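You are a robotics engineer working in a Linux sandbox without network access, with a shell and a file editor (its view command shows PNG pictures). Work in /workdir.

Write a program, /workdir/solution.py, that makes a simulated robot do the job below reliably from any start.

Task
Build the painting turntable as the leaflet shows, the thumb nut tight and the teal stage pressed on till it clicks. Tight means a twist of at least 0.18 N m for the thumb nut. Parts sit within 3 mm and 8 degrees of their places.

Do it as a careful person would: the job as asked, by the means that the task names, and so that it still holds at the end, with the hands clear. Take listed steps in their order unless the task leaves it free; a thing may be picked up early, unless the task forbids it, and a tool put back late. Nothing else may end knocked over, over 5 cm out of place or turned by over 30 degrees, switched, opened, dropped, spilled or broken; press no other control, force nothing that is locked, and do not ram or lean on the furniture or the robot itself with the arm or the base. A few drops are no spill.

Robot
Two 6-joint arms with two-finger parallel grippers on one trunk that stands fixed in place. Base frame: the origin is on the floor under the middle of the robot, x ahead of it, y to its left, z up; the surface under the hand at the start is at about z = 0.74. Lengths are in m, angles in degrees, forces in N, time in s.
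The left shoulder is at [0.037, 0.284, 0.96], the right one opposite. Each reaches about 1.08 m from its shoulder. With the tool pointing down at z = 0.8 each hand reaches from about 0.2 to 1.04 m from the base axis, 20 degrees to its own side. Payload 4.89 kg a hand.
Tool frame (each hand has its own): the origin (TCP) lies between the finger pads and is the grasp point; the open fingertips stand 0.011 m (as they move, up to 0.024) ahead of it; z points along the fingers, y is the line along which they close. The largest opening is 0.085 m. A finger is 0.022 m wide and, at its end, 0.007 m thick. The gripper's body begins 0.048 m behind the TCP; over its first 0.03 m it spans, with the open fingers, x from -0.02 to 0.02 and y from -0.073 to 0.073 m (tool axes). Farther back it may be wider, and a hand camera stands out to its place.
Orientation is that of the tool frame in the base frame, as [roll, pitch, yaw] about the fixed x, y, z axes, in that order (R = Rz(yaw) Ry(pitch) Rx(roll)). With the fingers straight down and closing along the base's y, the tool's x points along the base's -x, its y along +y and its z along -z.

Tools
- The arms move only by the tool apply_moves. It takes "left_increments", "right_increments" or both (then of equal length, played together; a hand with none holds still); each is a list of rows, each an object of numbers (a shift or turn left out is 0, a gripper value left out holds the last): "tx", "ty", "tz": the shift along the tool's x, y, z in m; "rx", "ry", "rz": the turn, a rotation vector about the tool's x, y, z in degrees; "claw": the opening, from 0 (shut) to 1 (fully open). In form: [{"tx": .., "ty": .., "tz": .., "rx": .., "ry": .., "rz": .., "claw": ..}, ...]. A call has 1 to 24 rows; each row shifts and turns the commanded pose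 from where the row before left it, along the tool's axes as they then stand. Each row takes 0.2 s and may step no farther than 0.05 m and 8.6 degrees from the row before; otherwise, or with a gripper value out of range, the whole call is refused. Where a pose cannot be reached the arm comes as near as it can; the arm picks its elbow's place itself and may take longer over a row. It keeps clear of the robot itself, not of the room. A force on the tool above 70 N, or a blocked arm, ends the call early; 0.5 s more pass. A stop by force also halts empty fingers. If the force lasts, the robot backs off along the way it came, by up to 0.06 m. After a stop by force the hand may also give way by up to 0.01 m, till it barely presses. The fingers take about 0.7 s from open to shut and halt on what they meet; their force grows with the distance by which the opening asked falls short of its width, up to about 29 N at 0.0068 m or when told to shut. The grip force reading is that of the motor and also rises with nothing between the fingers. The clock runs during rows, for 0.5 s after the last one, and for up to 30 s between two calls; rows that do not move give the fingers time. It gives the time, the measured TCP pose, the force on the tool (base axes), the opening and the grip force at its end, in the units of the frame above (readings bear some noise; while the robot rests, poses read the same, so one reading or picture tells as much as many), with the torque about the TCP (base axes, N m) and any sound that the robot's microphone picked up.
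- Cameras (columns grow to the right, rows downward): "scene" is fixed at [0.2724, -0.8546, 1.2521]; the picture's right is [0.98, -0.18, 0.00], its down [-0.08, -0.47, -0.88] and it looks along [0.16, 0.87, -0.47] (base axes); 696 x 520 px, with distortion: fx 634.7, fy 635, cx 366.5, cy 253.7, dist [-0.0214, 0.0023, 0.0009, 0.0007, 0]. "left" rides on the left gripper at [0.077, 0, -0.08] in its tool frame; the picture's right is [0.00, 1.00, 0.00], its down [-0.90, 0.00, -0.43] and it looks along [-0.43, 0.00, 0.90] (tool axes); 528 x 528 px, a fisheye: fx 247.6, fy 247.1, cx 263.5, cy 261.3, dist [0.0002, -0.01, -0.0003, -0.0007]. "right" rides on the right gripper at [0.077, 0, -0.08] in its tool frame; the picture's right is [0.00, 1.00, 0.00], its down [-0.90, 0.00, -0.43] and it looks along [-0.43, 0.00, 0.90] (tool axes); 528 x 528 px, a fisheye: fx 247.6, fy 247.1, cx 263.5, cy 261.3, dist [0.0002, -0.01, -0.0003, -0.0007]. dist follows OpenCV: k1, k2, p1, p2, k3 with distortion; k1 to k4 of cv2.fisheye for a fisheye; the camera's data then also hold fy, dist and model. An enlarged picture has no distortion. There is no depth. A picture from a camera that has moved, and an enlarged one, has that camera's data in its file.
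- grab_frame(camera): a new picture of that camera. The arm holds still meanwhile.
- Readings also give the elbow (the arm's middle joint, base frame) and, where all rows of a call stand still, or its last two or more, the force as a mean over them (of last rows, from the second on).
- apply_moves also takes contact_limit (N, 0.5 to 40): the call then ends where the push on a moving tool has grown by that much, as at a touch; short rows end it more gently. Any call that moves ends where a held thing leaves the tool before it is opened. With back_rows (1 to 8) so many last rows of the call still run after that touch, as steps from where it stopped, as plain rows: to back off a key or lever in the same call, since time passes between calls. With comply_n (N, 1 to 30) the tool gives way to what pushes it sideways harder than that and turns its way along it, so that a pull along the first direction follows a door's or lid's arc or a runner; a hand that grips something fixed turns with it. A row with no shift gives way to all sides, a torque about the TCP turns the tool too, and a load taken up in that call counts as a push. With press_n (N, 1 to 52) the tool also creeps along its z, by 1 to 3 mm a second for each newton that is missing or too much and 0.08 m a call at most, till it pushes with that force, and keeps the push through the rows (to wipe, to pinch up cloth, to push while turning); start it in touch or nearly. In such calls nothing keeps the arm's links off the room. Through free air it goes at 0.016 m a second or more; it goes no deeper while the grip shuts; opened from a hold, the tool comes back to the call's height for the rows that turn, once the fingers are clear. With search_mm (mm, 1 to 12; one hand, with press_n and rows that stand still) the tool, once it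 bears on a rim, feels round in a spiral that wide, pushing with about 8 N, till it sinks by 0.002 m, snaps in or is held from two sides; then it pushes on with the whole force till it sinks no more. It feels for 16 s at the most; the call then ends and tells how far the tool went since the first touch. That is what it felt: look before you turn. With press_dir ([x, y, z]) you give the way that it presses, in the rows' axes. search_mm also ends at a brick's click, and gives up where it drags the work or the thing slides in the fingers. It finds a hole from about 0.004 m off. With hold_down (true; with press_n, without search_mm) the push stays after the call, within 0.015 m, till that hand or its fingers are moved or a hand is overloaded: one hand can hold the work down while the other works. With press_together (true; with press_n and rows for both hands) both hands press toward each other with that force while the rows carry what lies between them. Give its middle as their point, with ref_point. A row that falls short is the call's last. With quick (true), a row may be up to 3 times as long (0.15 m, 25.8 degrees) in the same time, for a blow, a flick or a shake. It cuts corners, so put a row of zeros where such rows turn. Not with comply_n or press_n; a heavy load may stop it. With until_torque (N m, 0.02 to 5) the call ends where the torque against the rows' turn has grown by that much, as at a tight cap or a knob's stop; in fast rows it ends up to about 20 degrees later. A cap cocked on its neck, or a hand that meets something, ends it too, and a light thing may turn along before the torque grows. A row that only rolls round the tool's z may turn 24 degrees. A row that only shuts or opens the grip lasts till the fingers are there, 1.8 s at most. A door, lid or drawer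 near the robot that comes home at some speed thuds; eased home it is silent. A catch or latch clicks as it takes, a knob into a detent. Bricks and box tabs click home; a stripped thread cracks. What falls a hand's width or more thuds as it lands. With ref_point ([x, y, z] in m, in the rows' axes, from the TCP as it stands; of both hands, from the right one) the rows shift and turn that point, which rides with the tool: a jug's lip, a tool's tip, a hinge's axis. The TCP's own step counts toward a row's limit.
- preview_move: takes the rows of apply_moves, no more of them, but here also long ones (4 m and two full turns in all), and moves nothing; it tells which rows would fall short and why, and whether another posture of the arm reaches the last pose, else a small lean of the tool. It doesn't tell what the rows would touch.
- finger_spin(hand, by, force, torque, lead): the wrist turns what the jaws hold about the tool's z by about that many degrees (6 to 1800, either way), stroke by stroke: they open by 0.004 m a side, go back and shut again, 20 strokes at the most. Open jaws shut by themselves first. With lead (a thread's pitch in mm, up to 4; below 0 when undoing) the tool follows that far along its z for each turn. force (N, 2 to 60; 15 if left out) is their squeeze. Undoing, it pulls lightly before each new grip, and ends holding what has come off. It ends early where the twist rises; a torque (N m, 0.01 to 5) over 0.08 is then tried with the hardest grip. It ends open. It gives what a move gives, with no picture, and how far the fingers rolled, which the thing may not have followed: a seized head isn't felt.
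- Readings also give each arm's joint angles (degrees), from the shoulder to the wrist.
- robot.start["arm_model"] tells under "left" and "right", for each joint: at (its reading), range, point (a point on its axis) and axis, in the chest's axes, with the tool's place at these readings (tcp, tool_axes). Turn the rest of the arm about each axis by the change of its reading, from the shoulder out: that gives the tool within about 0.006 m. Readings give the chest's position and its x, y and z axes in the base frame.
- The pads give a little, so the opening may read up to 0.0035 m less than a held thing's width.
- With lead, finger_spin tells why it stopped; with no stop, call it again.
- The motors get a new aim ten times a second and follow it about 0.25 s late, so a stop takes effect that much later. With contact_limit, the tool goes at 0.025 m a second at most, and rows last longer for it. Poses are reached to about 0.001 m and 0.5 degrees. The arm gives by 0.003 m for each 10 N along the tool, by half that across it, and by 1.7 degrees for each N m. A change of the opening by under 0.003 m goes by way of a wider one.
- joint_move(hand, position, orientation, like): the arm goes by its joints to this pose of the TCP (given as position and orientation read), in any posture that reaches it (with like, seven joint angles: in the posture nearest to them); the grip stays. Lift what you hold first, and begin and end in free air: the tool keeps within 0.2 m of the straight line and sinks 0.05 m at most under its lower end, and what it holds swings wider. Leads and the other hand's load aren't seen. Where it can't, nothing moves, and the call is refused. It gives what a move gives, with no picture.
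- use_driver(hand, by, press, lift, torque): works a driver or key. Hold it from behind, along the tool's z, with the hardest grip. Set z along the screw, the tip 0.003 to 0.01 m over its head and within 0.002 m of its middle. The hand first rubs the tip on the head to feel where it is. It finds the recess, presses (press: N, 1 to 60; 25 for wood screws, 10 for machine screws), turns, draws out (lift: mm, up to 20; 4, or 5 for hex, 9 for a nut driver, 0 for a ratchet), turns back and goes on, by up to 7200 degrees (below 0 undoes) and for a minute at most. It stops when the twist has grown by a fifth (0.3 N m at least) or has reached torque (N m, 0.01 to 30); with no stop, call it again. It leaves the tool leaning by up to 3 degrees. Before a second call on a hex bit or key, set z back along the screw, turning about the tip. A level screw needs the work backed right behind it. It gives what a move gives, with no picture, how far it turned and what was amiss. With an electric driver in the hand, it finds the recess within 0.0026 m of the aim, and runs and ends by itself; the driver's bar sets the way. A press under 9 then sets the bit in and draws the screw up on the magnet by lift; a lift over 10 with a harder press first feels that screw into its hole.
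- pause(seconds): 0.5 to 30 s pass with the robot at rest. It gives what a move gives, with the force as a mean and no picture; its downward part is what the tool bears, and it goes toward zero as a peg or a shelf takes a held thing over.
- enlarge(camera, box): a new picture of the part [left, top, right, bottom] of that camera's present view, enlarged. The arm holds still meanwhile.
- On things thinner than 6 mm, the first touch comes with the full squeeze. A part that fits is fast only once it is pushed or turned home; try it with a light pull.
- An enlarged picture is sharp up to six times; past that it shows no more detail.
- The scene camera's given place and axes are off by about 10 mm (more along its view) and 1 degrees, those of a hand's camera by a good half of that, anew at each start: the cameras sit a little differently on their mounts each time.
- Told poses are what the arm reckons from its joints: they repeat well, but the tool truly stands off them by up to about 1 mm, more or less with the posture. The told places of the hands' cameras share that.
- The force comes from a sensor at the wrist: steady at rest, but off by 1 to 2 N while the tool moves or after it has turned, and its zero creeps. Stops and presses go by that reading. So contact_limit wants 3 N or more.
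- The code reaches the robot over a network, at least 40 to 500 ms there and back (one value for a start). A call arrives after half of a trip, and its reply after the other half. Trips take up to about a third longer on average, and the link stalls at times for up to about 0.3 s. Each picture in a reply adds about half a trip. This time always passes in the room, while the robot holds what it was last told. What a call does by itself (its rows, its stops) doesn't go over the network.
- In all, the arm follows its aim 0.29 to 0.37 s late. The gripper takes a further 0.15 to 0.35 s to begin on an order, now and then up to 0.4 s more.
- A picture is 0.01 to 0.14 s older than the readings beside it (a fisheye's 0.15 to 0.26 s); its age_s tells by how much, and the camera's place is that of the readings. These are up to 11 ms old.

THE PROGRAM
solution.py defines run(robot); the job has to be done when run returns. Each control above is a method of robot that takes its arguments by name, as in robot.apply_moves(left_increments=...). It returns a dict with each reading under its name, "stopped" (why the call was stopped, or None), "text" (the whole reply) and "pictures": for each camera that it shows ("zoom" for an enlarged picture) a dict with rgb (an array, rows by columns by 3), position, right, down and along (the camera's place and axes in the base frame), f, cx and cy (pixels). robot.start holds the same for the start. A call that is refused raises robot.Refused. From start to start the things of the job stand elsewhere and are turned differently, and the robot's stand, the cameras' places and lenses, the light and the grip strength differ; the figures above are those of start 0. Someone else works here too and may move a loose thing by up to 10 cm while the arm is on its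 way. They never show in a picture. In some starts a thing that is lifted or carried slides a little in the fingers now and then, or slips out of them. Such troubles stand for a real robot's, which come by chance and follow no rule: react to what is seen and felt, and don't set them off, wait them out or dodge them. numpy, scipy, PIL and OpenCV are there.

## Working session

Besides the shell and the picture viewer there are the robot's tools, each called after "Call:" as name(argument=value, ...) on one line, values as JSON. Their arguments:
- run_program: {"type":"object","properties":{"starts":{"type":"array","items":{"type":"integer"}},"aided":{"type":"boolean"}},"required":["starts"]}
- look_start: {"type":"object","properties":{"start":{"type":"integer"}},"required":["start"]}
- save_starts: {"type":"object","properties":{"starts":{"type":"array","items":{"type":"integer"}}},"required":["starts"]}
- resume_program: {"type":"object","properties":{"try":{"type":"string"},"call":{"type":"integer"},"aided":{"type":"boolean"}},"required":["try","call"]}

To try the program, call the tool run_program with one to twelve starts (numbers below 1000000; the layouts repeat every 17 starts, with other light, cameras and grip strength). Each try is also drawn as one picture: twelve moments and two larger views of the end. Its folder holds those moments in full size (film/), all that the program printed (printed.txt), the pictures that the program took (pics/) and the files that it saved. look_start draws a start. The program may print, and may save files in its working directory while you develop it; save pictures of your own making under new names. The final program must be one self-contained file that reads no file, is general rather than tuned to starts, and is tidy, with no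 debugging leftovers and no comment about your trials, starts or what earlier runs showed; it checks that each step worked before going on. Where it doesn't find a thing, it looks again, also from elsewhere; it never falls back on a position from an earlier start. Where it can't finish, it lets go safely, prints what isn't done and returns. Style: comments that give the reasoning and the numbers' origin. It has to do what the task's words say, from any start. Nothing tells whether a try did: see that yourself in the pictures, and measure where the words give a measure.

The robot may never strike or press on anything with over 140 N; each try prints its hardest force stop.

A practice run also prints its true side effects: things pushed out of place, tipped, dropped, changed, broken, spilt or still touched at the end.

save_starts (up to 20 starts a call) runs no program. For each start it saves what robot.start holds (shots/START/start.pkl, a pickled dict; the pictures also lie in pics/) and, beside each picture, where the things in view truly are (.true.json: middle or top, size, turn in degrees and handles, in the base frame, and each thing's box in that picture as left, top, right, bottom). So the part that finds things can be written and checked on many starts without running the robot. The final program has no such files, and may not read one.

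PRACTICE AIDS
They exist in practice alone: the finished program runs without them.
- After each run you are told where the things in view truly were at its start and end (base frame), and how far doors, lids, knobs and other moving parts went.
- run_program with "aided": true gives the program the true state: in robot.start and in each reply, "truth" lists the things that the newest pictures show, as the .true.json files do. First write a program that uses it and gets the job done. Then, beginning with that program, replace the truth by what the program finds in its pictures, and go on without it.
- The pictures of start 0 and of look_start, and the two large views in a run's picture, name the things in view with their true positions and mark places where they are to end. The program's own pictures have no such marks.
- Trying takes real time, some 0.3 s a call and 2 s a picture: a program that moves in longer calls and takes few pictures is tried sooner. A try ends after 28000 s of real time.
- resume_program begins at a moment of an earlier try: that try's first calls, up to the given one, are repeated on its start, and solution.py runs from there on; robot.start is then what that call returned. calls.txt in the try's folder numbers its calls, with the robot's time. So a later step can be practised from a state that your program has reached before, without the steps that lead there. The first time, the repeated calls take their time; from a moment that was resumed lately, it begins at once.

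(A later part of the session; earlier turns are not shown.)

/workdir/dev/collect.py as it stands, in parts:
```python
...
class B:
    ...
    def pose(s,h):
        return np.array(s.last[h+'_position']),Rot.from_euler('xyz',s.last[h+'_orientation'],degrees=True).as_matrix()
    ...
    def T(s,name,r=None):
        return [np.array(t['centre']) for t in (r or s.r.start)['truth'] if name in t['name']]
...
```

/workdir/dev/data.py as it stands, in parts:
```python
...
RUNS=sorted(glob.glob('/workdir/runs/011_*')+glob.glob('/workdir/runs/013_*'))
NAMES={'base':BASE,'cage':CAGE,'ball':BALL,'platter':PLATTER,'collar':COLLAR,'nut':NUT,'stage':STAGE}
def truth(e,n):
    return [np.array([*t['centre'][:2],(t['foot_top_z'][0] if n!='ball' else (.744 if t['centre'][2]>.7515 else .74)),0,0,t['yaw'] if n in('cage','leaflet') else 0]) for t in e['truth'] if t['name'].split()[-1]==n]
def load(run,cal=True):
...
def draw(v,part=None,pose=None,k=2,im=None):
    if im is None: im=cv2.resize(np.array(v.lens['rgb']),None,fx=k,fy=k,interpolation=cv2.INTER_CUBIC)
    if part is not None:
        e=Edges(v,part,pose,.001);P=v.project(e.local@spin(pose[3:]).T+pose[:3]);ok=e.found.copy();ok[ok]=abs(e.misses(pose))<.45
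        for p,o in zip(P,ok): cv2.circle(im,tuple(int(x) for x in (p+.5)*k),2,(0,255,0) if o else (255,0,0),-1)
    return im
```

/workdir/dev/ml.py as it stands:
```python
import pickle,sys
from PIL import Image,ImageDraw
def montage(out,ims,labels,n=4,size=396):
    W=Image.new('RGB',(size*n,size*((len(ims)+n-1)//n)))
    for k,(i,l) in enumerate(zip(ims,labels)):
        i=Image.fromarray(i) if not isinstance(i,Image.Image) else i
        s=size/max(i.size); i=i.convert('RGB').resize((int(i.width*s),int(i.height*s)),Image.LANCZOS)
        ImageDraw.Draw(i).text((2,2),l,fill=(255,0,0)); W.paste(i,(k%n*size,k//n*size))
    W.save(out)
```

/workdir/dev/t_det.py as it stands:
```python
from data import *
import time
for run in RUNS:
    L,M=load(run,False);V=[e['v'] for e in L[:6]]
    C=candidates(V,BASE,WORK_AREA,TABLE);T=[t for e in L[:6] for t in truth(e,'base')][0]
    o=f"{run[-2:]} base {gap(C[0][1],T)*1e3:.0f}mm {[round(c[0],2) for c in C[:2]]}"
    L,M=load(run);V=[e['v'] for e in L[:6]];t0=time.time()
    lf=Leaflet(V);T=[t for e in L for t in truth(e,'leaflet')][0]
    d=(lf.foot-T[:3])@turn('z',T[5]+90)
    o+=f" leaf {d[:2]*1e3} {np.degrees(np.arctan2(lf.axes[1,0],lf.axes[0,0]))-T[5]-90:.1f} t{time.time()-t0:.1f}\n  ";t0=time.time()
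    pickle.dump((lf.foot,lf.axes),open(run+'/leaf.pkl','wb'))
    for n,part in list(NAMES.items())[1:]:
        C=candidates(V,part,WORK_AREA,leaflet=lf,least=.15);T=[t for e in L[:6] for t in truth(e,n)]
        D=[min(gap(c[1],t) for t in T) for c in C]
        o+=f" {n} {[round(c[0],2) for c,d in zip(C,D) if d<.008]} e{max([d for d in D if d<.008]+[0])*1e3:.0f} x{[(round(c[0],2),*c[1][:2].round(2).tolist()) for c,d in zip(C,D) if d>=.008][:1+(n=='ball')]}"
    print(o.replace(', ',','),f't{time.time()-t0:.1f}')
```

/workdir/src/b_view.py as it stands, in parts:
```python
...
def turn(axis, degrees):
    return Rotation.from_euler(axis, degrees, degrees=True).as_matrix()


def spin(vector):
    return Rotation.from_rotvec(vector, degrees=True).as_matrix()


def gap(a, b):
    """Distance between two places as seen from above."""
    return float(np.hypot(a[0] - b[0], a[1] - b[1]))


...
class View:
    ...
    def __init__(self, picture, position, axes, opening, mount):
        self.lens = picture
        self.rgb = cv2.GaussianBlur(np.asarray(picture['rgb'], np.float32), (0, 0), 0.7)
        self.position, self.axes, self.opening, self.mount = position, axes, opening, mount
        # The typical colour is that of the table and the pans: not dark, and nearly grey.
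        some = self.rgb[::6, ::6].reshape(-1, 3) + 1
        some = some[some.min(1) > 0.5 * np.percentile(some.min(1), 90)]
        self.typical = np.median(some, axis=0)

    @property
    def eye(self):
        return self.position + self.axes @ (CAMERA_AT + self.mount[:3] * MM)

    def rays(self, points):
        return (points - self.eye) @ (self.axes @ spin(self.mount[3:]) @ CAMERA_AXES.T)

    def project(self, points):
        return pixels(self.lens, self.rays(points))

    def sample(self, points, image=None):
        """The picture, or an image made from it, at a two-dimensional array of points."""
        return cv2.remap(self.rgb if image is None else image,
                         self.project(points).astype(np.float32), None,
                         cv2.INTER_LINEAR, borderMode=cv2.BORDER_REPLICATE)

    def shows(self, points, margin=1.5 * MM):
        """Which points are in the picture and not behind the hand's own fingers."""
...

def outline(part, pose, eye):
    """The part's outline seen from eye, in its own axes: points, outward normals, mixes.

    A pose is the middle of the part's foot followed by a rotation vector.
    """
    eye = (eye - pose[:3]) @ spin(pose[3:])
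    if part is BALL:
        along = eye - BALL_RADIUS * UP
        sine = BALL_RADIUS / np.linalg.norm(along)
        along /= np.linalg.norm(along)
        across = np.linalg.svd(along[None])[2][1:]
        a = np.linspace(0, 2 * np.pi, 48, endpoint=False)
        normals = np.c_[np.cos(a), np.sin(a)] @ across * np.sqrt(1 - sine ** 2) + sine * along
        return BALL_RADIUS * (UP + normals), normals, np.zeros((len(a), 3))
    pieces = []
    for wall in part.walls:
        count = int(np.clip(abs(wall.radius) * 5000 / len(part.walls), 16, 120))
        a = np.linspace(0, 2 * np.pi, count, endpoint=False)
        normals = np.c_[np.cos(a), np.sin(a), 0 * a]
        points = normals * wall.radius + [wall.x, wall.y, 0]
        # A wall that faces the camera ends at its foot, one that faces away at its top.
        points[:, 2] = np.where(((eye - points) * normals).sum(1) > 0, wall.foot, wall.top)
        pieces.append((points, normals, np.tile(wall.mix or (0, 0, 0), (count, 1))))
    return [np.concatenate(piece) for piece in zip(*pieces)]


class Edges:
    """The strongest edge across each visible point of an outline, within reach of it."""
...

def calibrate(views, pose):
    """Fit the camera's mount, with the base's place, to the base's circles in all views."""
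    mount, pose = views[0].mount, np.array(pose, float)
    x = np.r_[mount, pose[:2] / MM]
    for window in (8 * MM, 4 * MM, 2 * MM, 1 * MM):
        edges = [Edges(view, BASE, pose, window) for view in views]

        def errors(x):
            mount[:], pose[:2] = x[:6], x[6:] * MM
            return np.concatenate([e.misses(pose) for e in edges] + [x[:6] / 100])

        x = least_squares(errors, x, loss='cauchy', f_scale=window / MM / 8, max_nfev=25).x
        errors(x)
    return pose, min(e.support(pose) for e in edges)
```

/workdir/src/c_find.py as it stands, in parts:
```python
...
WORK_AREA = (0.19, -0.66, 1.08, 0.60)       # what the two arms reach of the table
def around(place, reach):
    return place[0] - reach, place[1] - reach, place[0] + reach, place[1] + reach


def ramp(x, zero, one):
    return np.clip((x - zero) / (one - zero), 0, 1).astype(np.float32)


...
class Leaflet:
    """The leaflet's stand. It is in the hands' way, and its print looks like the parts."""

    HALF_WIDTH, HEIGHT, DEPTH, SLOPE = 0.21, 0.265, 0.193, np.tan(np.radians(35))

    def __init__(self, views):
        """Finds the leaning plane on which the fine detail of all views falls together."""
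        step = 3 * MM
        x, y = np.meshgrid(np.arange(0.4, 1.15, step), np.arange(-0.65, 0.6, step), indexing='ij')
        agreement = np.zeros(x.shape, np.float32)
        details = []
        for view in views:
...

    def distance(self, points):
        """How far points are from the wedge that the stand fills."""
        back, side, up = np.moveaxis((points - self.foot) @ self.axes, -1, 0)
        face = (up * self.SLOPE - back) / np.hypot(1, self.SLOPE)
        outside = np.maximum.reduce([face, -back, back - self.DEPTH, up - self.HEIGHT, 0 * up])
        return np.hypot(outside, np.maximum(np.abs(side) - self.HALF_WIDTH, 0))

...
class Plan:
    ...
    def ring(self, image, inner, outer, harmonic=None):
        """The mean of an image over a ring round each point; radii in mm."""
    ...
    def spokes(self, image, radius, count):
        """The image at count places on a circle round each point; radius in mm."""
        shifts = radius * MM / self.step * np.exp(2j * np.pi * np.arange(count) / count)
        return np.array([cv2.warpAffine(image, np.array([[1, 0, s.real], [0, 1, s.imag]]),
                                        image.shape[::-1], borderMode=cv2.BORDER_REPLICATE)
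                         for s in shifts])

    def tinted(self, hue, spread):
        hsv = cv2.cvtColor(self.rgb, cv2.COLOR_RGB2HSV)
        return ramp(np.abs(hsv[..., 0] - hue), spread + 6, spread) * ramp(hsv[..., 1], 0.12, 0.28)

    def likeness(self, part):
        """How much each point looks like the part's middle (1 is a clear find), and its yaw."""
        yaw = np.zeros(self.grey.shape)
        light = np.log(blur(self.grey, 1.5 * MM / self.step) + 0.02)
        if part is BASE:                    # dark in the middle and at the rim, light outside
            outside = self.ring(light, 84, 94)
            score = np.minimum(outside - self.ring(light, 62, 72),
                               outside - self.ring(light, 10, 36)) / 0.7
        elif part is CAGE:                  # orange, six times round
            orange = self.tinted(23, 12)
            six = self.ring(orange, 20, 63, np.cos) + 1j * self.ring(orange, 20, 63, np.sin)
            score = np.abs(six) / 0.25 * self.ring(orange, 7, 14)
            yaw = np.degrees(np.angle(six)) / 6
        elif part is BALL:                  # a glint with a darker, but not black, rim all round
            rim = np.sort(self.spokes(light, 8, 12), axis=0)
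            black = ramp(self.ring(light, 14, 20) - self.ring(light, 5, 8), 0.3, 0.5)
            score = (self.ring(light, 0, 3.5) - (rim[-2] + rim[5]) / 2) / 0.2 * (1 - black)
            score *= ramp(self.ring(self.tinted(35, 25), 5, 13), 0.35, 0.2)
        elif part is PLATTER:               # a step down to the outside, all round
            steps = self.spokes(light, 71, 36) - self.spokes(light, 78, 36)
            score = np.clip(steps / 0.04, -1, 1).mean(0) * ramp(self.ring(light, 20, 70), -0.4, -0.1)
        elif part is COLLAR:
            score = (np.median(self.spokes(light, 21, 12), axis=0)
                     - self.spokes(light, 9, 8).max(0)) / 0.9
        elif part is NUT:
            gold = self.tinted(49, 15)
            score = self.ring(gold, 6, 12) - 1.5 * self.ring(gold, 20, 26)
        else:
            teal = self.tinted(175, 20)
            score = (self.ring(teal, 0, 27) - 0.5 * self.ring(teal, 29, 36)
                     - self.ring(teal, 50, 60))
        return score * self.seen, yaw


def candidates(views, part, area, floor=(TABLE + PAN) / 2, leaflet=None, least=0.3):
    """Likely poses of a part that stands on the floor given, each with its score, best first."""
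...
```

```bash
cd /workdir && python3 - <<'E'
s=open('src/c_find.py').read()
a=s.index("    HALF_WIDTH, HEIGHT");b=s.index("    def distance(self")
s=s[:a]+'''    HALF_WIDTH, HEIGHT, DEPTH, SLOPE = 0.21, 0.265, 0.193, np.tan(np.radians(30))

    def __init__(self, views):
        self.foot, self.axes = np.array([0.0, 0.0, TABLE]), np.eye(3)
        lights = [np.log(view.rgb.mean(2) + 20) for view in views]

        def edges(back, side, up, step):
            """The sideways change of light that each view sees at points of a leaning plane."""
            points = np.dstack([back + up * self.SLOPE, side, up]) @ self.axes.T + self.foot
            seen = np.array([view.shows(points, 4 * MM) for view in views])
            change = np.gradient([v.sample(points, i) for v, i in zip(views, lights)], axis=2)
            return np.tanh(change / step / 15) * seen, seen.sum(0)

        # The sheet is the leaning plane on which the print falls together in all views.
        step = 3 * MM
        x, y = np.mgrid[0.4:1.15:step, -0.65:0.6:step]
        agreement = np.zeros(x.shape)
        for up in np.arange(0.04, self.HEIGHT, 0.016):
            change, count = edges(x, y, 0 * x + up, step)
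            agreement += (change.sum(0) ** 2 - (change ** 2).sum(0)) / (count + 1) ** 1.5
        along = np.arange(-self.HALF_WIDTH, self.HALF_WIDTH + 1e-6, step) / step
        found = []
        for yaw in np.arange(-25, 25.1, 0.5):
            rows = np.arange(-35, 36)[:, None] + along * np.tan(np.radians(yaw))
            score = cv2.filter2D(agreement, -1, ramp(np.abs(rows), 1.5, 0),
                                 borderType=cv2.BORDER_CONSTANT)
            found.append((score.max(), x.flat[score.argmax()], y.flat[score.argmax()], yaw))
        _, self.foot[0], self.foot[1], yaw = max(found)
        self.axes = turn('z', yaw)

        # Its sides are the two lines, a sheet's width apart, that run all the way up.
        up, side = np.mgrid[0.02:0.25:0.004, -0.33:0.33:MM]
        change, count = edges(0 * up, side, up, MM)
        line = np.abs(change.sum(1)).sum(0) / (count.sum(0) + len(up))
        line = ndimage.uniform_filter1d(line, 9)
        width = int(2 * self.HALF_WIDTH / MM) - 4
        shift = side[0, np.argmax(line[width:] * line[:-width]) + width // 2]
        self.foot += shift * self.axes[:, 1]

'''+s[b:]
s=s.replace('''            outside = self.ring(light, 84, 94)
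''','''            outside = np.sort(self.spokes(self.ring(light, 0, 6), 92, 12), axis=0)[2]
''')
s=s.replace('''        return score * self.seen, yaw
''','''        # Parts lie on something light: the table, a pan or the platter.
        ground = np.median(self.spokes(light, part.radius / MM + 18, 12), axis=0)
        return score * self.seen * (0.4 + 0.6 * ramp(ground, -0.7, -0.45)), yaw
''')
open('src/c_find.py','w').write(s)
s=open('src/b_view.py').read()
a=s.index("        # The typical colour");b=s.index("    @property\n    def eye")
s=s[:a]+'''        # The lighter things in a picture are the table and the pans, which are nearly grey.
        some = self.rgb[::6, ::6].reshape(-1, 3) + 1
        self.typical = np.median(some[some.min(1) >= np.percentile(some.min(1), 60)], axis=0)

'''+s[b:]
open('src/b_view.py','w').write(s)
s=open('dev/t_det.py').read()
s=s.replace("C=candidates(V,BASE,WORK_AREA,TABLE);","l0=Leaflet(V);C=candidates(V,BASE,WORK_AREA,TABLE,l0);").replace('''o+=f" leaf {d''','''o+=f" uncal {((l0.foot-T[:3])@turn('z',T[5]+90))[:2]*1e3} leaf {d''')
open('dev/t_det.py','w').write(s)
E
python3 dev/t_det.py
```

```text
18 base 9mm [0.65,0.32] uncal [-101.26   -7.08] leaf [-99.71  -2.72] 0.0 t2.0
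   cage [0.7] e3 x[] ball [1.07,0.99,0.98,0.97,0.89,0.63] e2 x[(0.81,0.29,-0.34),(0.62,0.79,0.54)] platter [1.0] e3 x[(0.52,0.62,-0.11)] collar [0.6] e1 x[(0.44,0.82,0.55)] nut [0.99] e5 x[(0.18,0.75,0.43)] stage [0.88] e1 x[(0.17,0.71,-0.14)] t4.3
24 base 4mm [0.38,0.38] uncal [-92.58  -2.37] leaf [-102.02   -0.22] -1.0 t1.9
   cage [0.73] e3 x[] ball [0.94,0.91,0.89,0.67,0.6,0.59] e4 x[(0.58,0.49,-0.07),(0.57,0.49,-0.04)] platter [1.0] e3 x[(0.64,0.68,0.33)] collar [0.66] e1 x[(0.64,1.03,0.45)] nut [1.0] e2 x[(0.38,0.97,0.58)] stage [0.89] e1 x[(0.39,0.93,0.56)] t4.3
26 base 8mm [0.7] uncal [-107.     -0.87] leaf [-101.     -1.76] 0.0 t2.1
   cage [0.75] e1 x[] ball [1.05,0.93,0.84,0.77,0.62,0.6] e3 x[(0.58,0.79,0.41),(0.55,0.21,0.56)] platter [1.0] e3 x[(0.56,0.64,0.5)] collar [0.65] e2 x[(0.44,0.19,-0.02)] nut [1.0] e3 x[(0.39,0.66,0.6)] stage [0.95] e1 x[(0.36,1.01,0.4)] t4.3
28 base 12mm [0.71] uncal [-118.6     4.53] leaf [-101.22    1.52] -1.0 t1.8
   cage [0.75] e3 x[] ball [0.53,0.4,0.37] e1 x[(0.76,0.28,-0.34),(0.7,0.75,-0.1)] platter [0.99] e2 x[(0.55,0.58,-0.17)] collar [0.56] e1 x[(0.42,1.02,0.46)] nut [1.0] e2 x[(0.23,0.89,0.58)] stage [0.96] e2 x[(0.24,0.94,-0.18)] t4.5
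19 base 7mm [0.7] uncal [-108.06    2.79] leaf [-100.01   -1.51] 0.0 t2.0
   cage [0.71] e3 x[] ball [1.07,0.95,0.89,0.82,0.82,0.69] e4 x[(0.56,0.7,0.53),(0.55,0.47,-0.06)] platter [1.0] e3 x[(0.54,0.63,0.33)] collar [0.61] e1 x[(0.44,0.19,-0.02)] nut [1.0] e1 x[(0.24,1.08,0.57)] stage [0.96] e1 x[(0.46,1.01,0.43)] t4.4
20 base 7mm [0.79] uncal [-92.14   3.97] leaf [-97.71  -2.55] 0.0 t2.0
   cage [0.75] e2 x[] ball [1.05,1.04,0.7,0.68,0.65,0.59] e4 x[(0.7,0.84,0.59),(0.53,0.28,-0.34)] platter [1.0] e2 x[(0.61,0.66,-0.08)] collar [0.72] e1 x[(0.46,0.84,0.43)] nut [1.0] e2 x[(0.17,0.81,0.48)] stage [0.96] e1 x[(0.19,0.76,-0.13)] t4.3
21 base 3mm [0.6] uncal [-97.02   2.08] leaf [-102.95   -0.61] -0.5 t1.9
   cage [0.74] e3 x[] ball [1.2,0.96,0.8,0.78,0.62,0.58] e5 x[(0.68,0.93,0.42),(0.63,0.91,0.4)] platter [1.0] e3 x[(0.55,0.77,0.33)] collar [0.64] e6 x[(0.38,0.84,0.38)] nut [1.0] e2 x[(0.17,0.81,0.43)] stage [0.92] e1 x[(0.21,0.78,-0.07)] t4.2
22 base 3mm [0.63,0.34] uncal [-95.92  -4.26] leaf [-98.65  -2.88] 0.0 t2.0
   cage [0.74] e2 x[] ball [0.94,0.9,0.71,0.65,0.63,0.59] e4 x[(0.51,0.2,0.54),(0.45,0.79,0.35)] platter [1.0] e5 x[(0.58,0.65,0.45)] collar [0.57] e2 x[(0.29,0.78,0.28)] nut [0.99] e1 x[(0.51,0.74,0.57)] stage [0.96] e1 x[(0.46,1.0,0.53)] t4.1
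25 base 12mm [0.65] uncal [-118.32    3.03] leaf [-97.74  -2.7 ] 0.0 t2.0
   cage [0.68] e1 x[] ball [1.14,0.93,0.8,0.8,0.79,0.74] e3 x[(0.64,0.31,-0.02),(0.59,0.7,0.53)] platter [1.0] e3 x[(0.63,0.63,0.33)] collar [0.65] e3 x[(0.59,0.19,-0.09)] nut [1.0] e4 x[(0.26,1.08,0.57)] stage [0.96] e2 x[(0.39,1.01,0.42)] t4.3
27 base 1mm [0.64] uncal [-93.99   2.79] leaf [-99.71  -1.72] 0.0 t1.9
   cage [0.72] e1 x[] ball [0.97,0.89,0.72,0.71,0.65,0.58] e2 x[(0.64,0.49,0.0),(0.57,0.74,0.6)] platter [1.0] e2 x[(0.6,0.59,0.11)] collar [0.57] e3 x[(0.39,0.75,0.43)] nut [1.0] e1 x[(0.17,0.7,0.48)] stage [0.92] e2 x[(0.43,0.94,0.58)] t4.2
30 base 6mm [0.81] uncal [-101.38    3.29] leaf [-100.77    0.34] -0.5 t2.0
   cage [0.71] e2 x[] ball [0.93,0.83,0.79,0.78,0.75,0.71] e2 x[(0.47,0.73,0.29),(0.4,0.7,0.35)] platter [1.0] e2 x[(0.6,0.6,0.4)] collar [0.61] e1 x[(0.44,0.71,0.58)] nut [1.0] e1 x[(0.58,0.67,0.6)] stage [0.89] e1 x[(0.31,0.86,0.42)] t4.2
32 base 11mm [0.71] uncal [-95.92  -9.59] leaf [-101.7    -1.76] 0.0 t1.9
   cage [0.71] e0 x[] ball [0.99,0.96,0.88,0.72,0.65,0.64] e2 x[(0.6,0.73,0.5),(0.5,0.39,0.05)] platter [1.0] e3 x[(0.58,0.61,0.38)] collar [0.57] e1 x[(0.35,0.7,0.43)] nut [1.0] e1 x[(0.23,1.08,0.55)] stage [0.86] e2 x[(0.53,1.01,0.49)] t4.2
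33 base 8mm [0.5] uncal [-90.75   0.27] leaf [-99.03  -1.19] 0.5 t1.8
   cage [0.77] e1 x[] ball [1.04,1.03,0.97,0.74,0.65,0.53] e2 x[(0.54,0.32,-0.02),(0.53,0.7,0.53)] platter [1.0] e1 x[(0.53,0.63,0.33)] collar [0.61] e2 x[(0.39,0.71,0.55)] nut [1.0] e2 x[(0.25,1.06,0.56)] stage [0.97] e1 x[(0.39,1.0,0.42)] t4.2
```

```bash
cd /workdir && cat > dev/t_close.py <<'E'
from data import *
import collections
R=collections.defaultdict(list);F=collections.defaultdict(list);ims=[];lab=[]
for run in RUNS:
    L,M=load(run);lf=Leaflet.__new__(Leaflet);lf.foot,lf.axes=pickle.load(open(run+'/leaf.pkl','rb'))
    for e in L:
        v=e['v']
        if e['tag']=='survey': continue
        k=e['tag'].split('_')[-1]
        for n,part in NAMES.items():
            own=e['tag'].startswith(n) or (n=='base' and k=='cal')
            if not own and not(n in('ball','collar') and k in('frame','look')): continue
            T=truth(e,n)
            C=candidates([v],part,around(v.position,part.radius+(.13 if k in('frame','cal') else .06)),leaflet=lf,least=.15)
            hit=False
            for sc,g in C[:6]:
                d=min([gap(g,t) for t in T]+[1])
                p,q=fit([v],part,g,[5,5,4,0,0,5*(part is CAGE)],.004)
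                if d<.008:
                    t=min(T,key=lambda t:gap(g,t))
                    if own and (n!='ball' or gap(g,v.position)<.01):
                        R[n,k].append([sc,d*1e3,q,gap(p,t)*1e3,(p-t)[2]*1e3]);hit=True
                        if sc<.45 or q<.5 or gap(p,t)>.003: ims.append(draw(v,part,p));lab.append(f'{run[-2:]} {n} {k} weak {sc:.2f} {q:.2f} {gap(p,t)*1e3:.1f}')
                else:
                    F[n,k].append([sc,q,(p[2]-.742)*1e3])
                    if sc>.3 and q>.5 and k!='frame': ims.append(draw(v,part,p));lab.append(f'{run[-2:]} {n} {k} FALSE {sc:.2f} {q:.2f} {p[2]:.3f}')
            if own and not hit: print('missed',run[-2:],e['tag'],[round(gap(t,v.position),3) for t in T])
for k in sorted(R):
    A=np.array(R[k]);print(k,len(A),'min',A.min(0),'med',np.median(A,0),'max',A.max(0))
for k in sorted(F):
    A=np.array(F[k]);print('F',k,len(A),A[np.argsort(-np.minimum(A[:,0],.6)*A[:,1])[:3]].round(2).tolist())
print(len(ims));montage('/workdir/m1.png',ims[:20],lab,5,380)
E
time python3 dev/t_close.py
```

```text
missed 18 cal [0.051]
missed 18 ball_hover [0.362, 0.0, 0.083, 0.1, 0.347, 0.136]
missed 28 ball_hover [0.0, 0.103, 0.184, 0.296, 0.114, 0.071]
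missed 28 ball_hover [0.114, 0.121, 0.073, 0.2, 0.0, 0.182]
missed 19 ball_hover [0.482, 0.001, 0.395, 0.042, 0.295, 0.171]
missed 25 nut_look [0.119]
missed 25 nut_hover [0.119]
missed 32 ball_hover [0.293, 0.195, 0.309, 0.212, 0.285, 0.0]
('ball', 'frame') 78 min [  1.01   0.14   0.23   0.45 -22.06] med [ 1.6   0.99  0.52  3.19 -4.03] max [ 2.38  2.5   0.94 11.81 24.04]
('ball', 'hover') 73 min [ 0.16  1.46  0.46  0.05 -4.72] med [ 0.78  4.42  0.96  0.62 -0.4 ] max [1.24 7.2  1.   7.5  4.34]
('ball', 'look') 78 min [  0.61   0.1    0.6    0.15 -11.74] med [ 1.15  1.15  0.85  1.04 -1.72] max [1.84 3.81 1.   3.83 0.7 ]
('base', 'cal') 155 min [ 0.81  0.34  0.94  0.02 -0.65] med [ 0.95  2.87  1.    0.61 -0.02] max [1.05 6.7  1.   1.52 0.53]
('cage', 'frame') 13 min [ 0.69  0.86  0.6   0.1  -0.25] med [0.71 1.19 0.65 0.73 0.11] max [0.74 1.85 0.69 1.99 0.73]
('cage', 'hover') 13 min [ 0.53  0.34  0.74  0.03 -0.01] med [0.59 1.18 0.78 0.54 0.23] max [0.66 2.34 0.84 1.2  0.57]
('cage', 'look') 13 min [ 0.69  0.16  0.7   0.22 -0.28] med [0.71 0.78 0.79 0.52 0.12] max [0.73 1.68 0.83 1.26 0.35]
('collar', 'frame') 13 min [ 0.81  1.07  0.82  0.3  -6.45] med [ 0.89  2.43  1.    0.88 -3.92] max [ 0.97  3.76  1.    2.2  -2.48]
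('collar', 'hover') 13 min [ 0.94  0.81  0.85  0.22 -0.43] med [1.12 4.82 1.   0.7  0.21] max [1.18 5.9  1.   1.33 0.51]
('collar', 'look') 13 min [ 0.89  0.54  0.83  0.06 -1.03] med [ 0.96  2.22  1.    0.69 -0.31] max [1.06 4.3  1.   1.33 1.02]
('nut', 'frame') 17 min [  1.     0.22   0.5    0.4  -23.18] med [  1.     2.38   0.56   4.58 -12.32] max [ 1.    4.78  0.79  9.76 -3.74]
('nut', 'hover') 12 min [ 0.97  0.2   0.97  0.31 -0.81] med [ 1.    1.94  1.    0.57 -0.44] max [ 1.    3.08  1.    1.31 -0.09]
('nut', 'look') 12 min [  0.98   0.71   0.46   0.45 -20.43] med [ 1.    1.32  0.91  1.42 -1.78] max [ 1.    3.1   0.97 10.41 -0.34]
('platter', 'frame') 13 min [ 0.66  0.72  0.69  0.09 -0.45] med [ 0.96  1.45  0.99  0.66 -0.04] max [1.   3.11 1.   1.41 1.47]
('platter', 'hover') 13 min [ 0.74  0.18  1.    0.17 -0.18] med [0.77 2.06 1.   0.51 0.1 ] max [0.82 3.01 1.   0.8  0.41]
('platter', 'look') 13 min [ 0.86  0.93  0.98  0.24 -0.3 ] med [0.91 2.31 1.   0.61 0.04] max [0.99 2.82 1.   1.   0.2 ]
('stage', 'frame') 13 min [ 0.93  0.7   0.69  0.07 -3.39] med [ 0.98  2.    0.75  0.51 -1.81] max [ 0.99  3.55  0.83  1.43 -0.63]
('stage', 'hover') 13 min [ 0.91  0.5   0.85  0.3  -1.48] med [ 0.96  2.63  0.88  0.61 -0.48] max [ 0.98  4.08  0.95  1.07 -0.11]
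('stage', 'look') 13 min [ 0.94  0.1   0.51  0.05 -4.75] med [ 0.98  1.9   0.89  0.7  -0.55] max [ 0.99  3.61  1.    3.27 -0.24]
F ('ball', 'frame') 625 [[0.91, 0.56, -17.68], [0.64, 0.5, 2.13], [0.58, 0.5, 23.94]]
F ('ball', 'hover') 103 [[0.52, 0.5, -2.01], [0.61, 0.41, 4.36], [0.39, 0.54, 0.27]]
F ('ball', 'look') 270 [[0.52, 0.89, -8.43], [0.94, 0.61, 2.2], [0.38, 0.94, -14.71]]
F ('base', 'cal') 2 [[0.82, 1.0, -2.06], [0.25, 0.11, 7.45]]
F ('collar', 'frame') 648 [[0.8, 1.0, -5.51], [1.0, 1.0, -8.5], [0.87, 1.0, -7.65]]
F ('collar', 'hover') 1 [[0.2, 0.12, 2.63]]
F ('collar', 'look') 218 [[0.55, 0.9, 26.71], [0.65, 0.63, 11.87], [0.64, 0.6, 11.91]]
F ('nut', 'frame') 5 [[0.16, 0.12, 0.99], [0.17, 0.1, 1.27], [0.16, 0.1, 0.73]]
F ('nut', 'look') 1 [[0.16, 0.18, -0.09]]
F ('platter', 'frame') 28 [[0.39, 0.2, -1.98], [0.51, 0.14, 10.66], [0.45, 0.16, 5.38]]
101
real	2m18.333s
user	2m18.389s
sys	0m1.489s
```

View /workdir/m1.png

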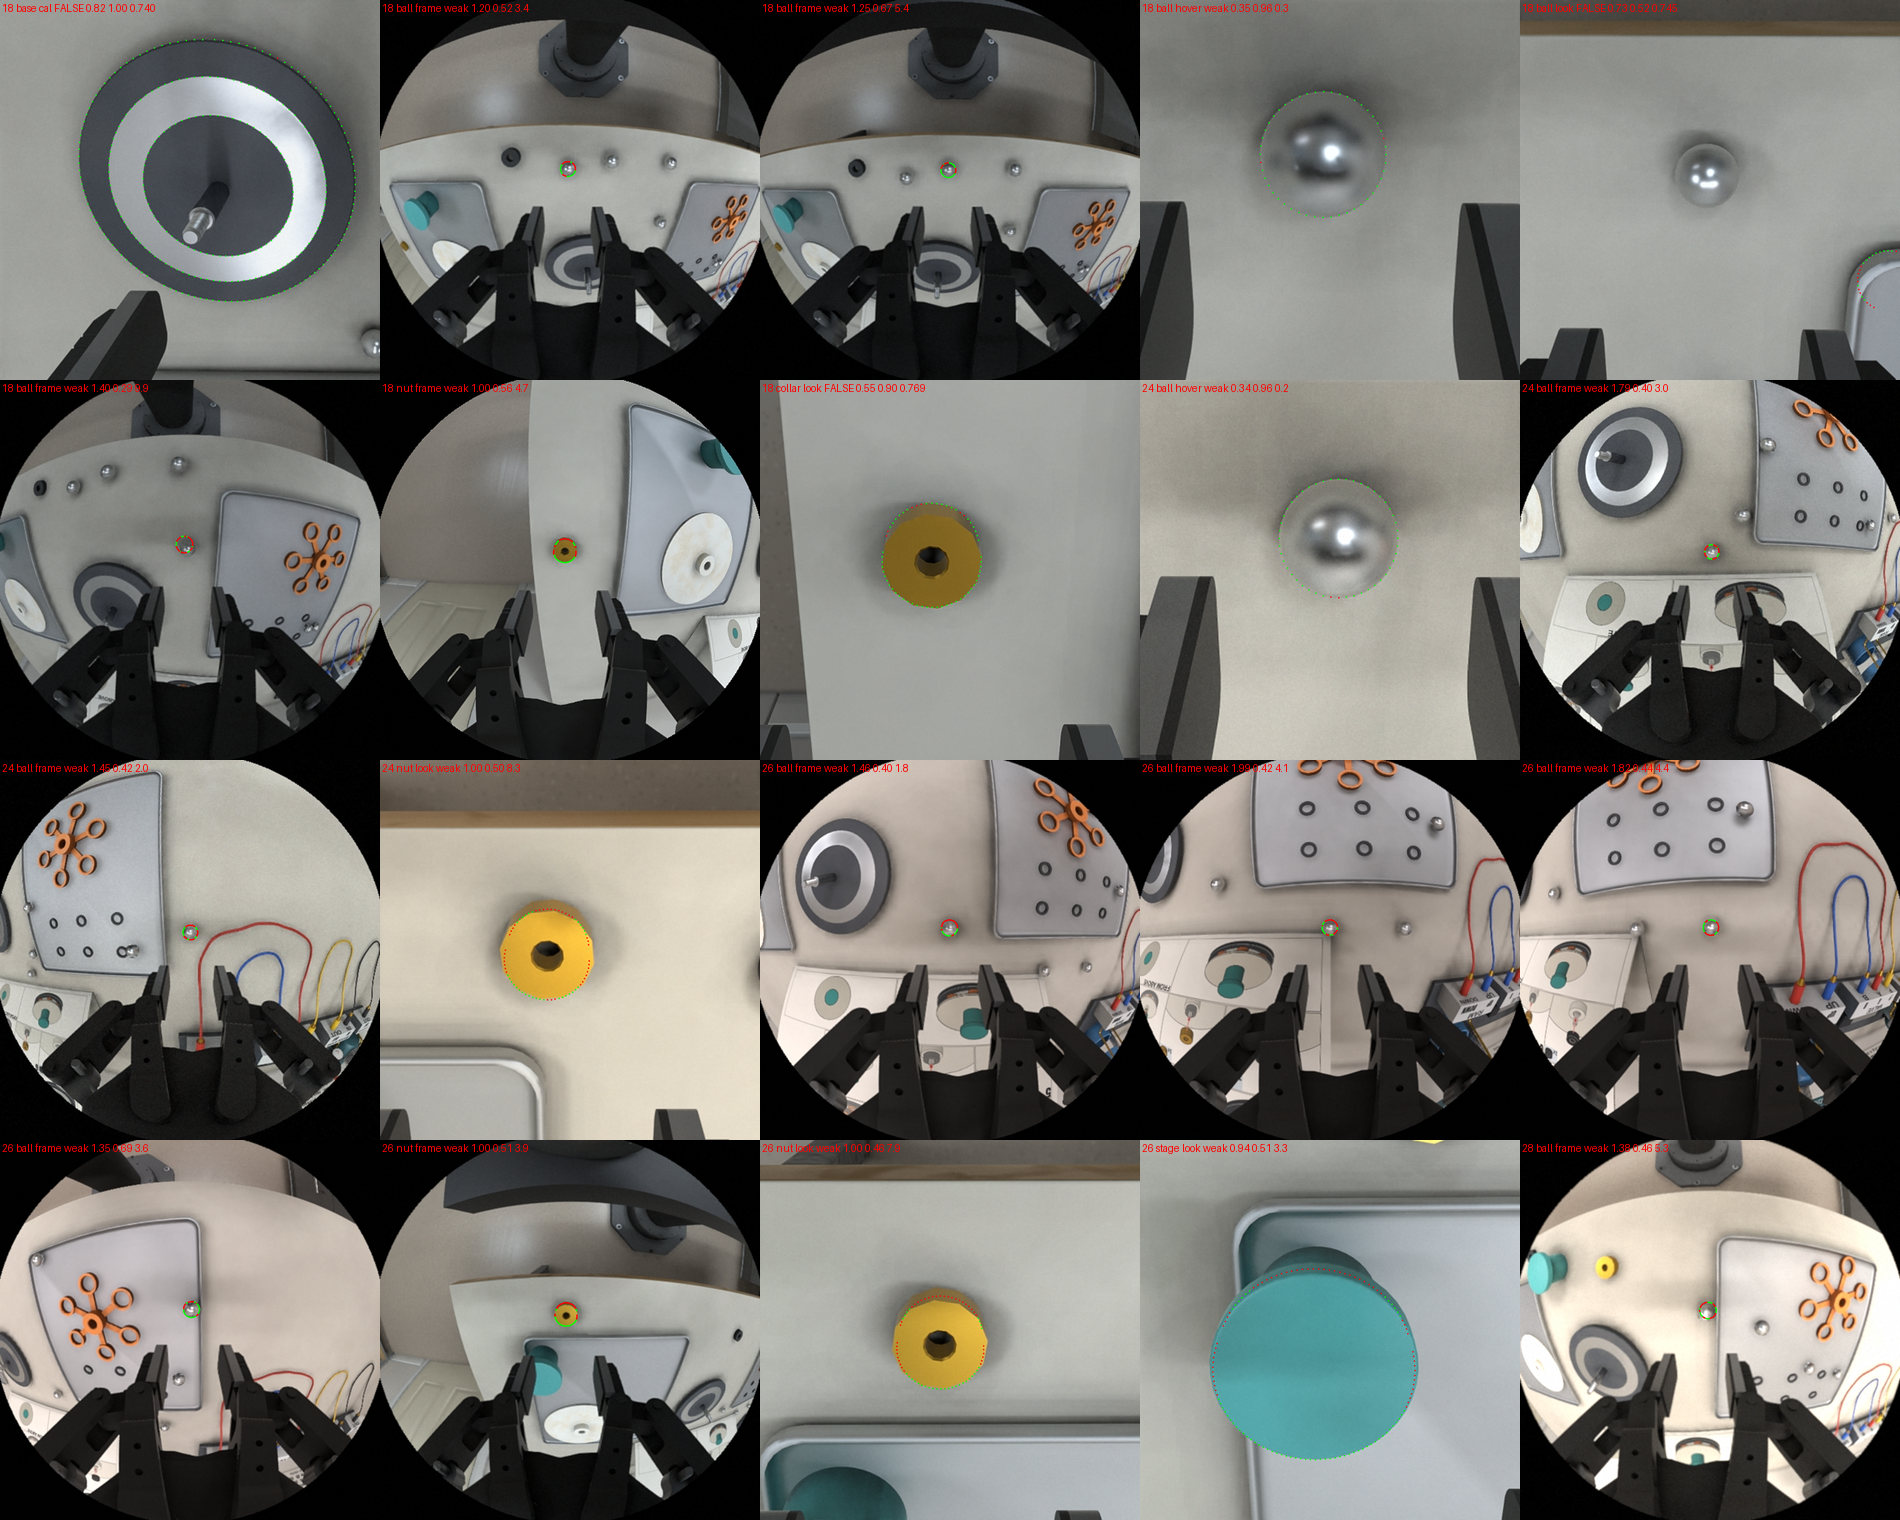

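```bash
cd /workdir && python3 - <<'E'
s=open('src/b_view.py').read()
a=s.index("def outline(");b=s.index("def calibrate(")
s=s[:a]+'''def posed(points, pose):
    """A pose is the middle of a part's foot followed by a rotation vector."""
    return points @ spin(pose[3:]).T + pose[:3]


def outline(part, eye):
    """The part's outline seen from eye, all in its own axes: points, outward normals, mixes."""
    if part is BALL:
        along = eye - BALL_RADIUS * UP
        sine = BALL_RADIUS / np.linalg.norm(along)
        along /= np.linalg.norm(along)
        across = np.linalg.svd(along[None])[2][1:]
        a = np.linspace(0, 2 * np.pi, 48, endpoint=False)
        normals = np.c_[np.cos(a), np.sin(a)] @ across * np.sqrt(1 - sine ** 2) + sine * along
        return BALL_RADIUS * (UP + normals), normals, np.zeros((len(a), 3))
    pieces = []
    for wall in part.walls:
        count = int(np.clip(abs(wall.radius) * 8000 / len(part.walls), 16, 120))
        a = np.linspace(0, 2 * np.pi, count, endpoint=False)
        normals = np.c_[np.cos(a), np.sin(a), 0 * a]
        points = normals * wall.radius + [wall.x, wall.y, 0]
        # A wall that faces the camera ends at its foot, one that faces away at its top.
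        facing = ((eye - points) * normals).sum(1) > 0
        points[:, 2] = np.where(facing, wall.foot, wall.top)
        pieces.append((points, normals, np.tile(wall.mix or (0, 0, 0), (count, 1))))
        if part.radius < 0.05:              # seen close up, the near top edge shows as well
            top = np.c_[points[facing, :2], np.full(facing.sum(), wall.top)]
            pieces.append((top[::2], normals[facing][::2], 0 * top[::2]))
    return [np.concatenate(piece) for piece in zip(*pieces)]


class Outline:
    """What a view shows of a part's outline if the part has the pose given."""

    def __init__(self, view, part, pose):
        axes = spin(pose[3:])
        local, normals, mixes = outline(part, (view.eye - pose[:3]) @ axes)
        seen = view.shows(posed(local, pose))
        self.hidden = seen.mean() < 0.25
        seen |= self.hidden
        self.view, self.pose, self.local, self.mixes = view, pose, local[seen], mixes[seen]
        self.points, self.normals = posed(self.local, pose), normals[seen] @ axes.T
        sight = self.points - view.eye
        self.along = np.cross(self.normals, sight if part is BALL else axes[:, 2])
        self.along /= np.linalg.norm(self.along, axis=1, keepdims=True)
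        self.pixel = np.linalg.norm(sight, axis=1).mean() / view.lens['f']

    def strength(self, fall):
        """Edge strength from the fall of colour outward; the outline's points come first."""
        return np.where(self.mixes.any(1)[:, None], (fall * self.mixes[:, None]).sum(2),
                        np.linalg.norm(fall, axis=2) / np.sqrt(3))

    def vote(self, reach, rise):
        """The pose, within reach sideways and rise in height, that puts most points on edges."""
        step = max(0.35 * MM, self.pixel)
        sight = self.points.mean(0) - self.view.eye
        x, y, z = np.meshgrid(*[np.arange(-reach, reach, step)] * 2,
                              np.linspace(-rise, rise, 1 + 2 * int(np.ceil(rise / 0.003))))
        shifts = np.c_[x.flat, y.flat, 0 * z.ravel()] + np.outer(z, sight / sight[2])
        inside, outside = (self.view.sample((self.points + k * self.normals)[:, None] + shifts)
                           for k in (-step, step))
        votes = np.tanh(self.strength(inside - outside) / 8).sum(0)
        return self.pose + np.r_[shifts[votes.argmax()], 0, 0, 0]

    def find_edges(self, reach):
        """Takes the strongest edge across each point, within reach of it."""
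        half = int(max(reach / self.pixel, 1.5) * 2) + 1
        steps = np.arange(-half - 3, half + 4) * self.pixel / 2
        lines = self.points[:, None] + steps[:, None] * self.normals[:, None]
        # Lines side by side are averaged against the camera's grain.
        colours = np.mean([self.view.sample(lines + k * self.pixel * self.along[:, None])
                           for k in (-2, -1, 0, 1, 2)], axis=0)
        strength = self.strength(-2 * ndimage.gaussian_filter1d(colours, 1.4, axis=1, order=1))
        best = strength[:, 3:-3].argmax(1) + 3
        before, peak, after = (strength[np.arange(len(best)), best + k] for k in (-1, 0, 1))
        self.found = (peak > 1.2) & (peak > before) & (peak > after)    # grey levels a pixel
        self.found &= not self.hidden
        shift = (before - after) / np.minimum(2 * (before - 2 * peak + after), -1e-6)
        offset = steps[best] + np.clip(shift, -1, 1) * self.pixel / 2
        self.edges = self.view.project(self.points + offset[:, None] * self.normals)
        tangent = self.view.project(self.points + MM * self.along) - self.view.project(self.points)
        # Across the edge in the picture, scaled so that misses come out in mm.
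        self.across = tangent[:, ::-1] * [1, -1] / ((tangent ** 2).sum(1, keepdims=True) + 1e-9)
        return self

    def misses(self, pose):
        here = self.view.project(posed(self.local, pose))
        return ((self.edges - here) * self.across).sum(1)[self.found]

    def support(self, pose):
        """The share of the visible outline that has an edge within 0.4 mm."""
        return (np.abs(self.misses(pose)) < 0.4).sum() / len(self.found)


def fit(view, part, pose, reach=5 * MM, rise=0.0, tilt=0.0):
    """Fit a part's outline to a view; gives its pose and the support that the picture lends it.

    The guess may be off by about reach sideways, by rise in height and by tilt degrees.
    """
    start, windows = np.array(pose, float), [reach, reach, reach / 2, MM, 0.7 * MM]
    if part.radius < 0.05:                  # small parts have other edges close to the outline
        start, windows = Outline(view, part, start).vote(reach, rise), [0.7 * MM, 0.6 * MM]
    free = np.diag([reach, reach, rise, tilt, tilt, 5.0 * (part is CAGE)])
    free = free[free.any(1)]
    change = np.zeros(len(free))
    for window in windows:
        edges = Outline(view, part, start + change @ free).find_edges(window)

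        def errors(x):
            # Cauchy's loss, so that stray edges count for little.
            misses = edges.misses(start + x @ free) / (window / MM / 5)
            return np.r_[np.sign(misses) * np.sqrt(np.log1p(misses ** 2)), x / 2]

        change = least_squares(errors, change, max_nfev=20).x
    return start + change @ free, edges.support(start + change @ free)


'''+s[b:]
s=s.replace("Edges(view, BASE, pose, window) for","Outline(view, BASE, pose).find_edges(window) for")
open('src/b_view.py','w').write(s)
s=open('src/c_find.py').read()
s=s.replace('''                     - self.spokes(light, 9, 8).max(0)) / 0.9
''','''                     - self.spokes(light, 9, 8).max(0)) / 0.9
            score *= 1 - self.ring(self.tinted(35, 25) * ramp(self.rgb[..., 0], 0.5, 0.6), 5, 11)
''')
open('src/c_find.py','w').write(s)
s=open('dev/data.py').read()
s=s.replace("e=Edges(v,part,pose,.001)","e=Outline(v,part,pose).find_edges(.0007)")
open('dev/data.py','w').write(s)
E
cat > dev/t_close.py <<'E'
from data import *
import collections
R=collections.defaultdict(list);F=collections.defaultdict(list);ims=[];lab=[];rng=np.random.default_rng(0)
for run in RUNS:
    L,M=load(run);lf=Leaflet.__new__(Leaflet);lf.foot,lf.axes=pickle.load(open(run+'/leaf.pkl','rb'))
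    for e in L:
        v=e['v'];k=e['tag'].split('_')[-1]
        if k=='hover':
            n=e['tag'][:-6];part=NAMES[n];t=min(truth(e,n),key=lambda t:gap(v.position,t))
            if gap(t,v.position)>.01: continue
            g=t.copy();g[:2]+=rng.uniform(-.002,.002,2);g[2]=.742
            p,q=fit(v,part,g,.005,.003);R[n,k].append([1,0,q,gap(p,t)*1e3,(p-t)[2]*1e3])
            if q<.7 or abs(p-t)[2]>.0012: ims.append(draw(v,part,p));lab.append(f'{run[-2:]} {n} {k} weak {q:.2f} {(p-t)[:3]*1e3}')
            g[1]+=.016;p,q=fit(v,part,g,.005,.003)
            if gap(p,t)>.003: F[n,k].append([1,q,(p[2]-.742)*1e3])
        if k!='look': continue
        for n,part in NAMES.items():
            own=e['tag'].startswith(n)
            if not own and not n in('ball','collar'): continue
            T=truth(e,n)
            C=candidates([v],part,around(v.position,part.radius+.06),leaflet=lf,least=.25)
            for sc,g in C[:6]:
                d=min([gap(g,t) for t in T]+[1])
                p,q=fit(v,part,g)
                if d<.008:
                    t=min(T,key=lambda t:gap(g,t))
                    if own and (n!='ball' or gap(g,v.position)<.01):
                        R[n,k].append([sc,d*1e3,q,gap(p,t)*1e3,(p-t)[2]*1e3])
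                        if q<.6 or gap(p,t)>.003: ims.append(draw(v,part,p));lab.append(f'{run[-2:]} {n} {k} weak {sc:.2f} {q:.2f} {gap(p,t)*1e3:.1f}')
                else:
                    F[n,k].append([sc,q,(p[2]-.742)*1e3])
                    if sc>.3 and q>.55: ims.append(draw(v,part,p));lab.append(f'{run[-2:]} {n} {k} FALSE {sc:.2f} {q:.2f} {p[2]:.3f}')
for k in sorted(R):
    A=np.array(R[k]);print(k,len(A),'min',A.min(0),'med',np.median(A,0),'max',A.max(0))
for k in sorted(F):
    A=np.array(F[k]);print('F',k,len(A),A[np.argsort(-np.minimum(A[:,0],.6)*A[:,1])[:3]].round(2).tolist())
print(len(ims));o=sorted(range(len(ims)),key=lambda i:lab[i][3:])[:20];montage('/workdir/m1.png',[ims[i] for i in o],[lab[i] for i in o],5,380)
E
time python3 dev/t_close.py
```

```text
('ball', 'hover') 78 min [ 1.    0.    0.83  0.05 -3.65] med [ 1.    0.    0.94  0.61 -0.38] max [1.   0.   1.   2.16 0.21]
('ball', 'look') 78 min [ 0.61  0.1   0.42  0.08 -2.  ] med [1.15 1.15 0.81 0.97 2.  ] max [1.84 3.81 1.   3.27 2.  ]
('cage', 'hover') 11 min [ 1.    0.    0.71  0.11 -0.12] med [1.   0.   0.76 0.41 0.26] max [1.   0.   0.84 1.22 0.57]
('cage', 'look') 13 min [ 0.69  0.16  0.44  0.32 -2.  ] med [ 0.71  0.78  0.51  0.96 -2.  ] max [ 0.73  1.68  0.59  1.96 -2.  ]
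('collar', 'hover') 13 min [ 1.    0.    0.82  0.23 -0.41] med [1.   0.   0.96 0.71 0.22] max [1.   0.   0.98 1.32 0.44]
('collar', 'look') 13 min [ 0.89  0.54  0.85  0.48 -2.  ] med [0.96 2.22 0.97 0.92 2.  ] max [1.06 4.3  0.97 1.64 2.  ]
('nut', 'hover') 12 min [ 1.    0.    0.95  0.26 -0.92] med [ 1.    0.    1.    0.56 -0.5 ] max [ 1.    0.    1.    1.31 -0.15]
('nut', 'look') 12 min [ 0.98  0.71  0.92  0.35 -2.  ] med [1.   1.32 0.95 0.96 2.  ] max [1.   3.1  0.97 2.26 2.  ]
('platter', 'hover') 13 min [ 1.    0.    1.    0.17 -0.18] med [1.   0.   1.   0.51 0.1 ] max [1.   0.   1.   0.8  0.41]
('platter', 'look') 13 min [ 0.86  0.93  0.34  0.1  -2.  ] med [ 0.91  2.31  0.39  0.48 -2.  ] max [ 0.99  2.82  0.45  1.45 -2.  ]
('stage', 'hover') 13 min [ 1.    0.    0.84  0.28 -1.53] med [ 1.    0.    0.89  0.63 -0.48] max [ 1.    0.    0.94  1.07 -0.15]
('stage', 'look') 13 min [ 0.94  0.1   0.4   0.46 -2.  ] med [0.98 1.9  0.49 0.83 2.  ] max [0.99 3.61 0.81 2.39 2.  ]
F ('ball', 'hover') 78 [[1.0, 0.65, -2.86], [1.0, 0.6, 2.32], [1.0, 0.56, 1.14]]
F ('ball', 'look') 153 [[0.78, 0.72, 0.0], [0.65, 0.7, 0.0], [0.53, 0.67, 0.0]]
F ('cage', 'hover') 11 [[1.0, 0.11, 0.67], [1.0, 0.09, 2.46], [1.0, 0.09, 0.5]]
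F ('collar', 'hover') 13 [[1.0, 0.26, -4.31], [1.0, 0.23, 1.49], [1.0, 0.15, 3.98]]
F ('collar', 'look') 52 [[0.28, 0.96, 0.0], [0.69, 0.36, 0.0], [0.33, 0.48, 0.0]]
F ('nut', 'hover') 12 [[1.0, 0.15, 1.97], [1.0, 0.11, -1.37], [1.0, 0.09, -3.67]]
F ('platter', 'hover') 12 [[1.0, 0.18, 3.05], [1.0, 0.11, 3.39], [1.0, 0.11, -1.92]]
F ('stage', 'hover') 13 [[1.0, 0.15, 3.64], [1.0, 0.09, 4.11], [1.0, 0.08, 0.77]]
63
real	0m26.623s
user	0m26.528s
sys	0m0.671s
```

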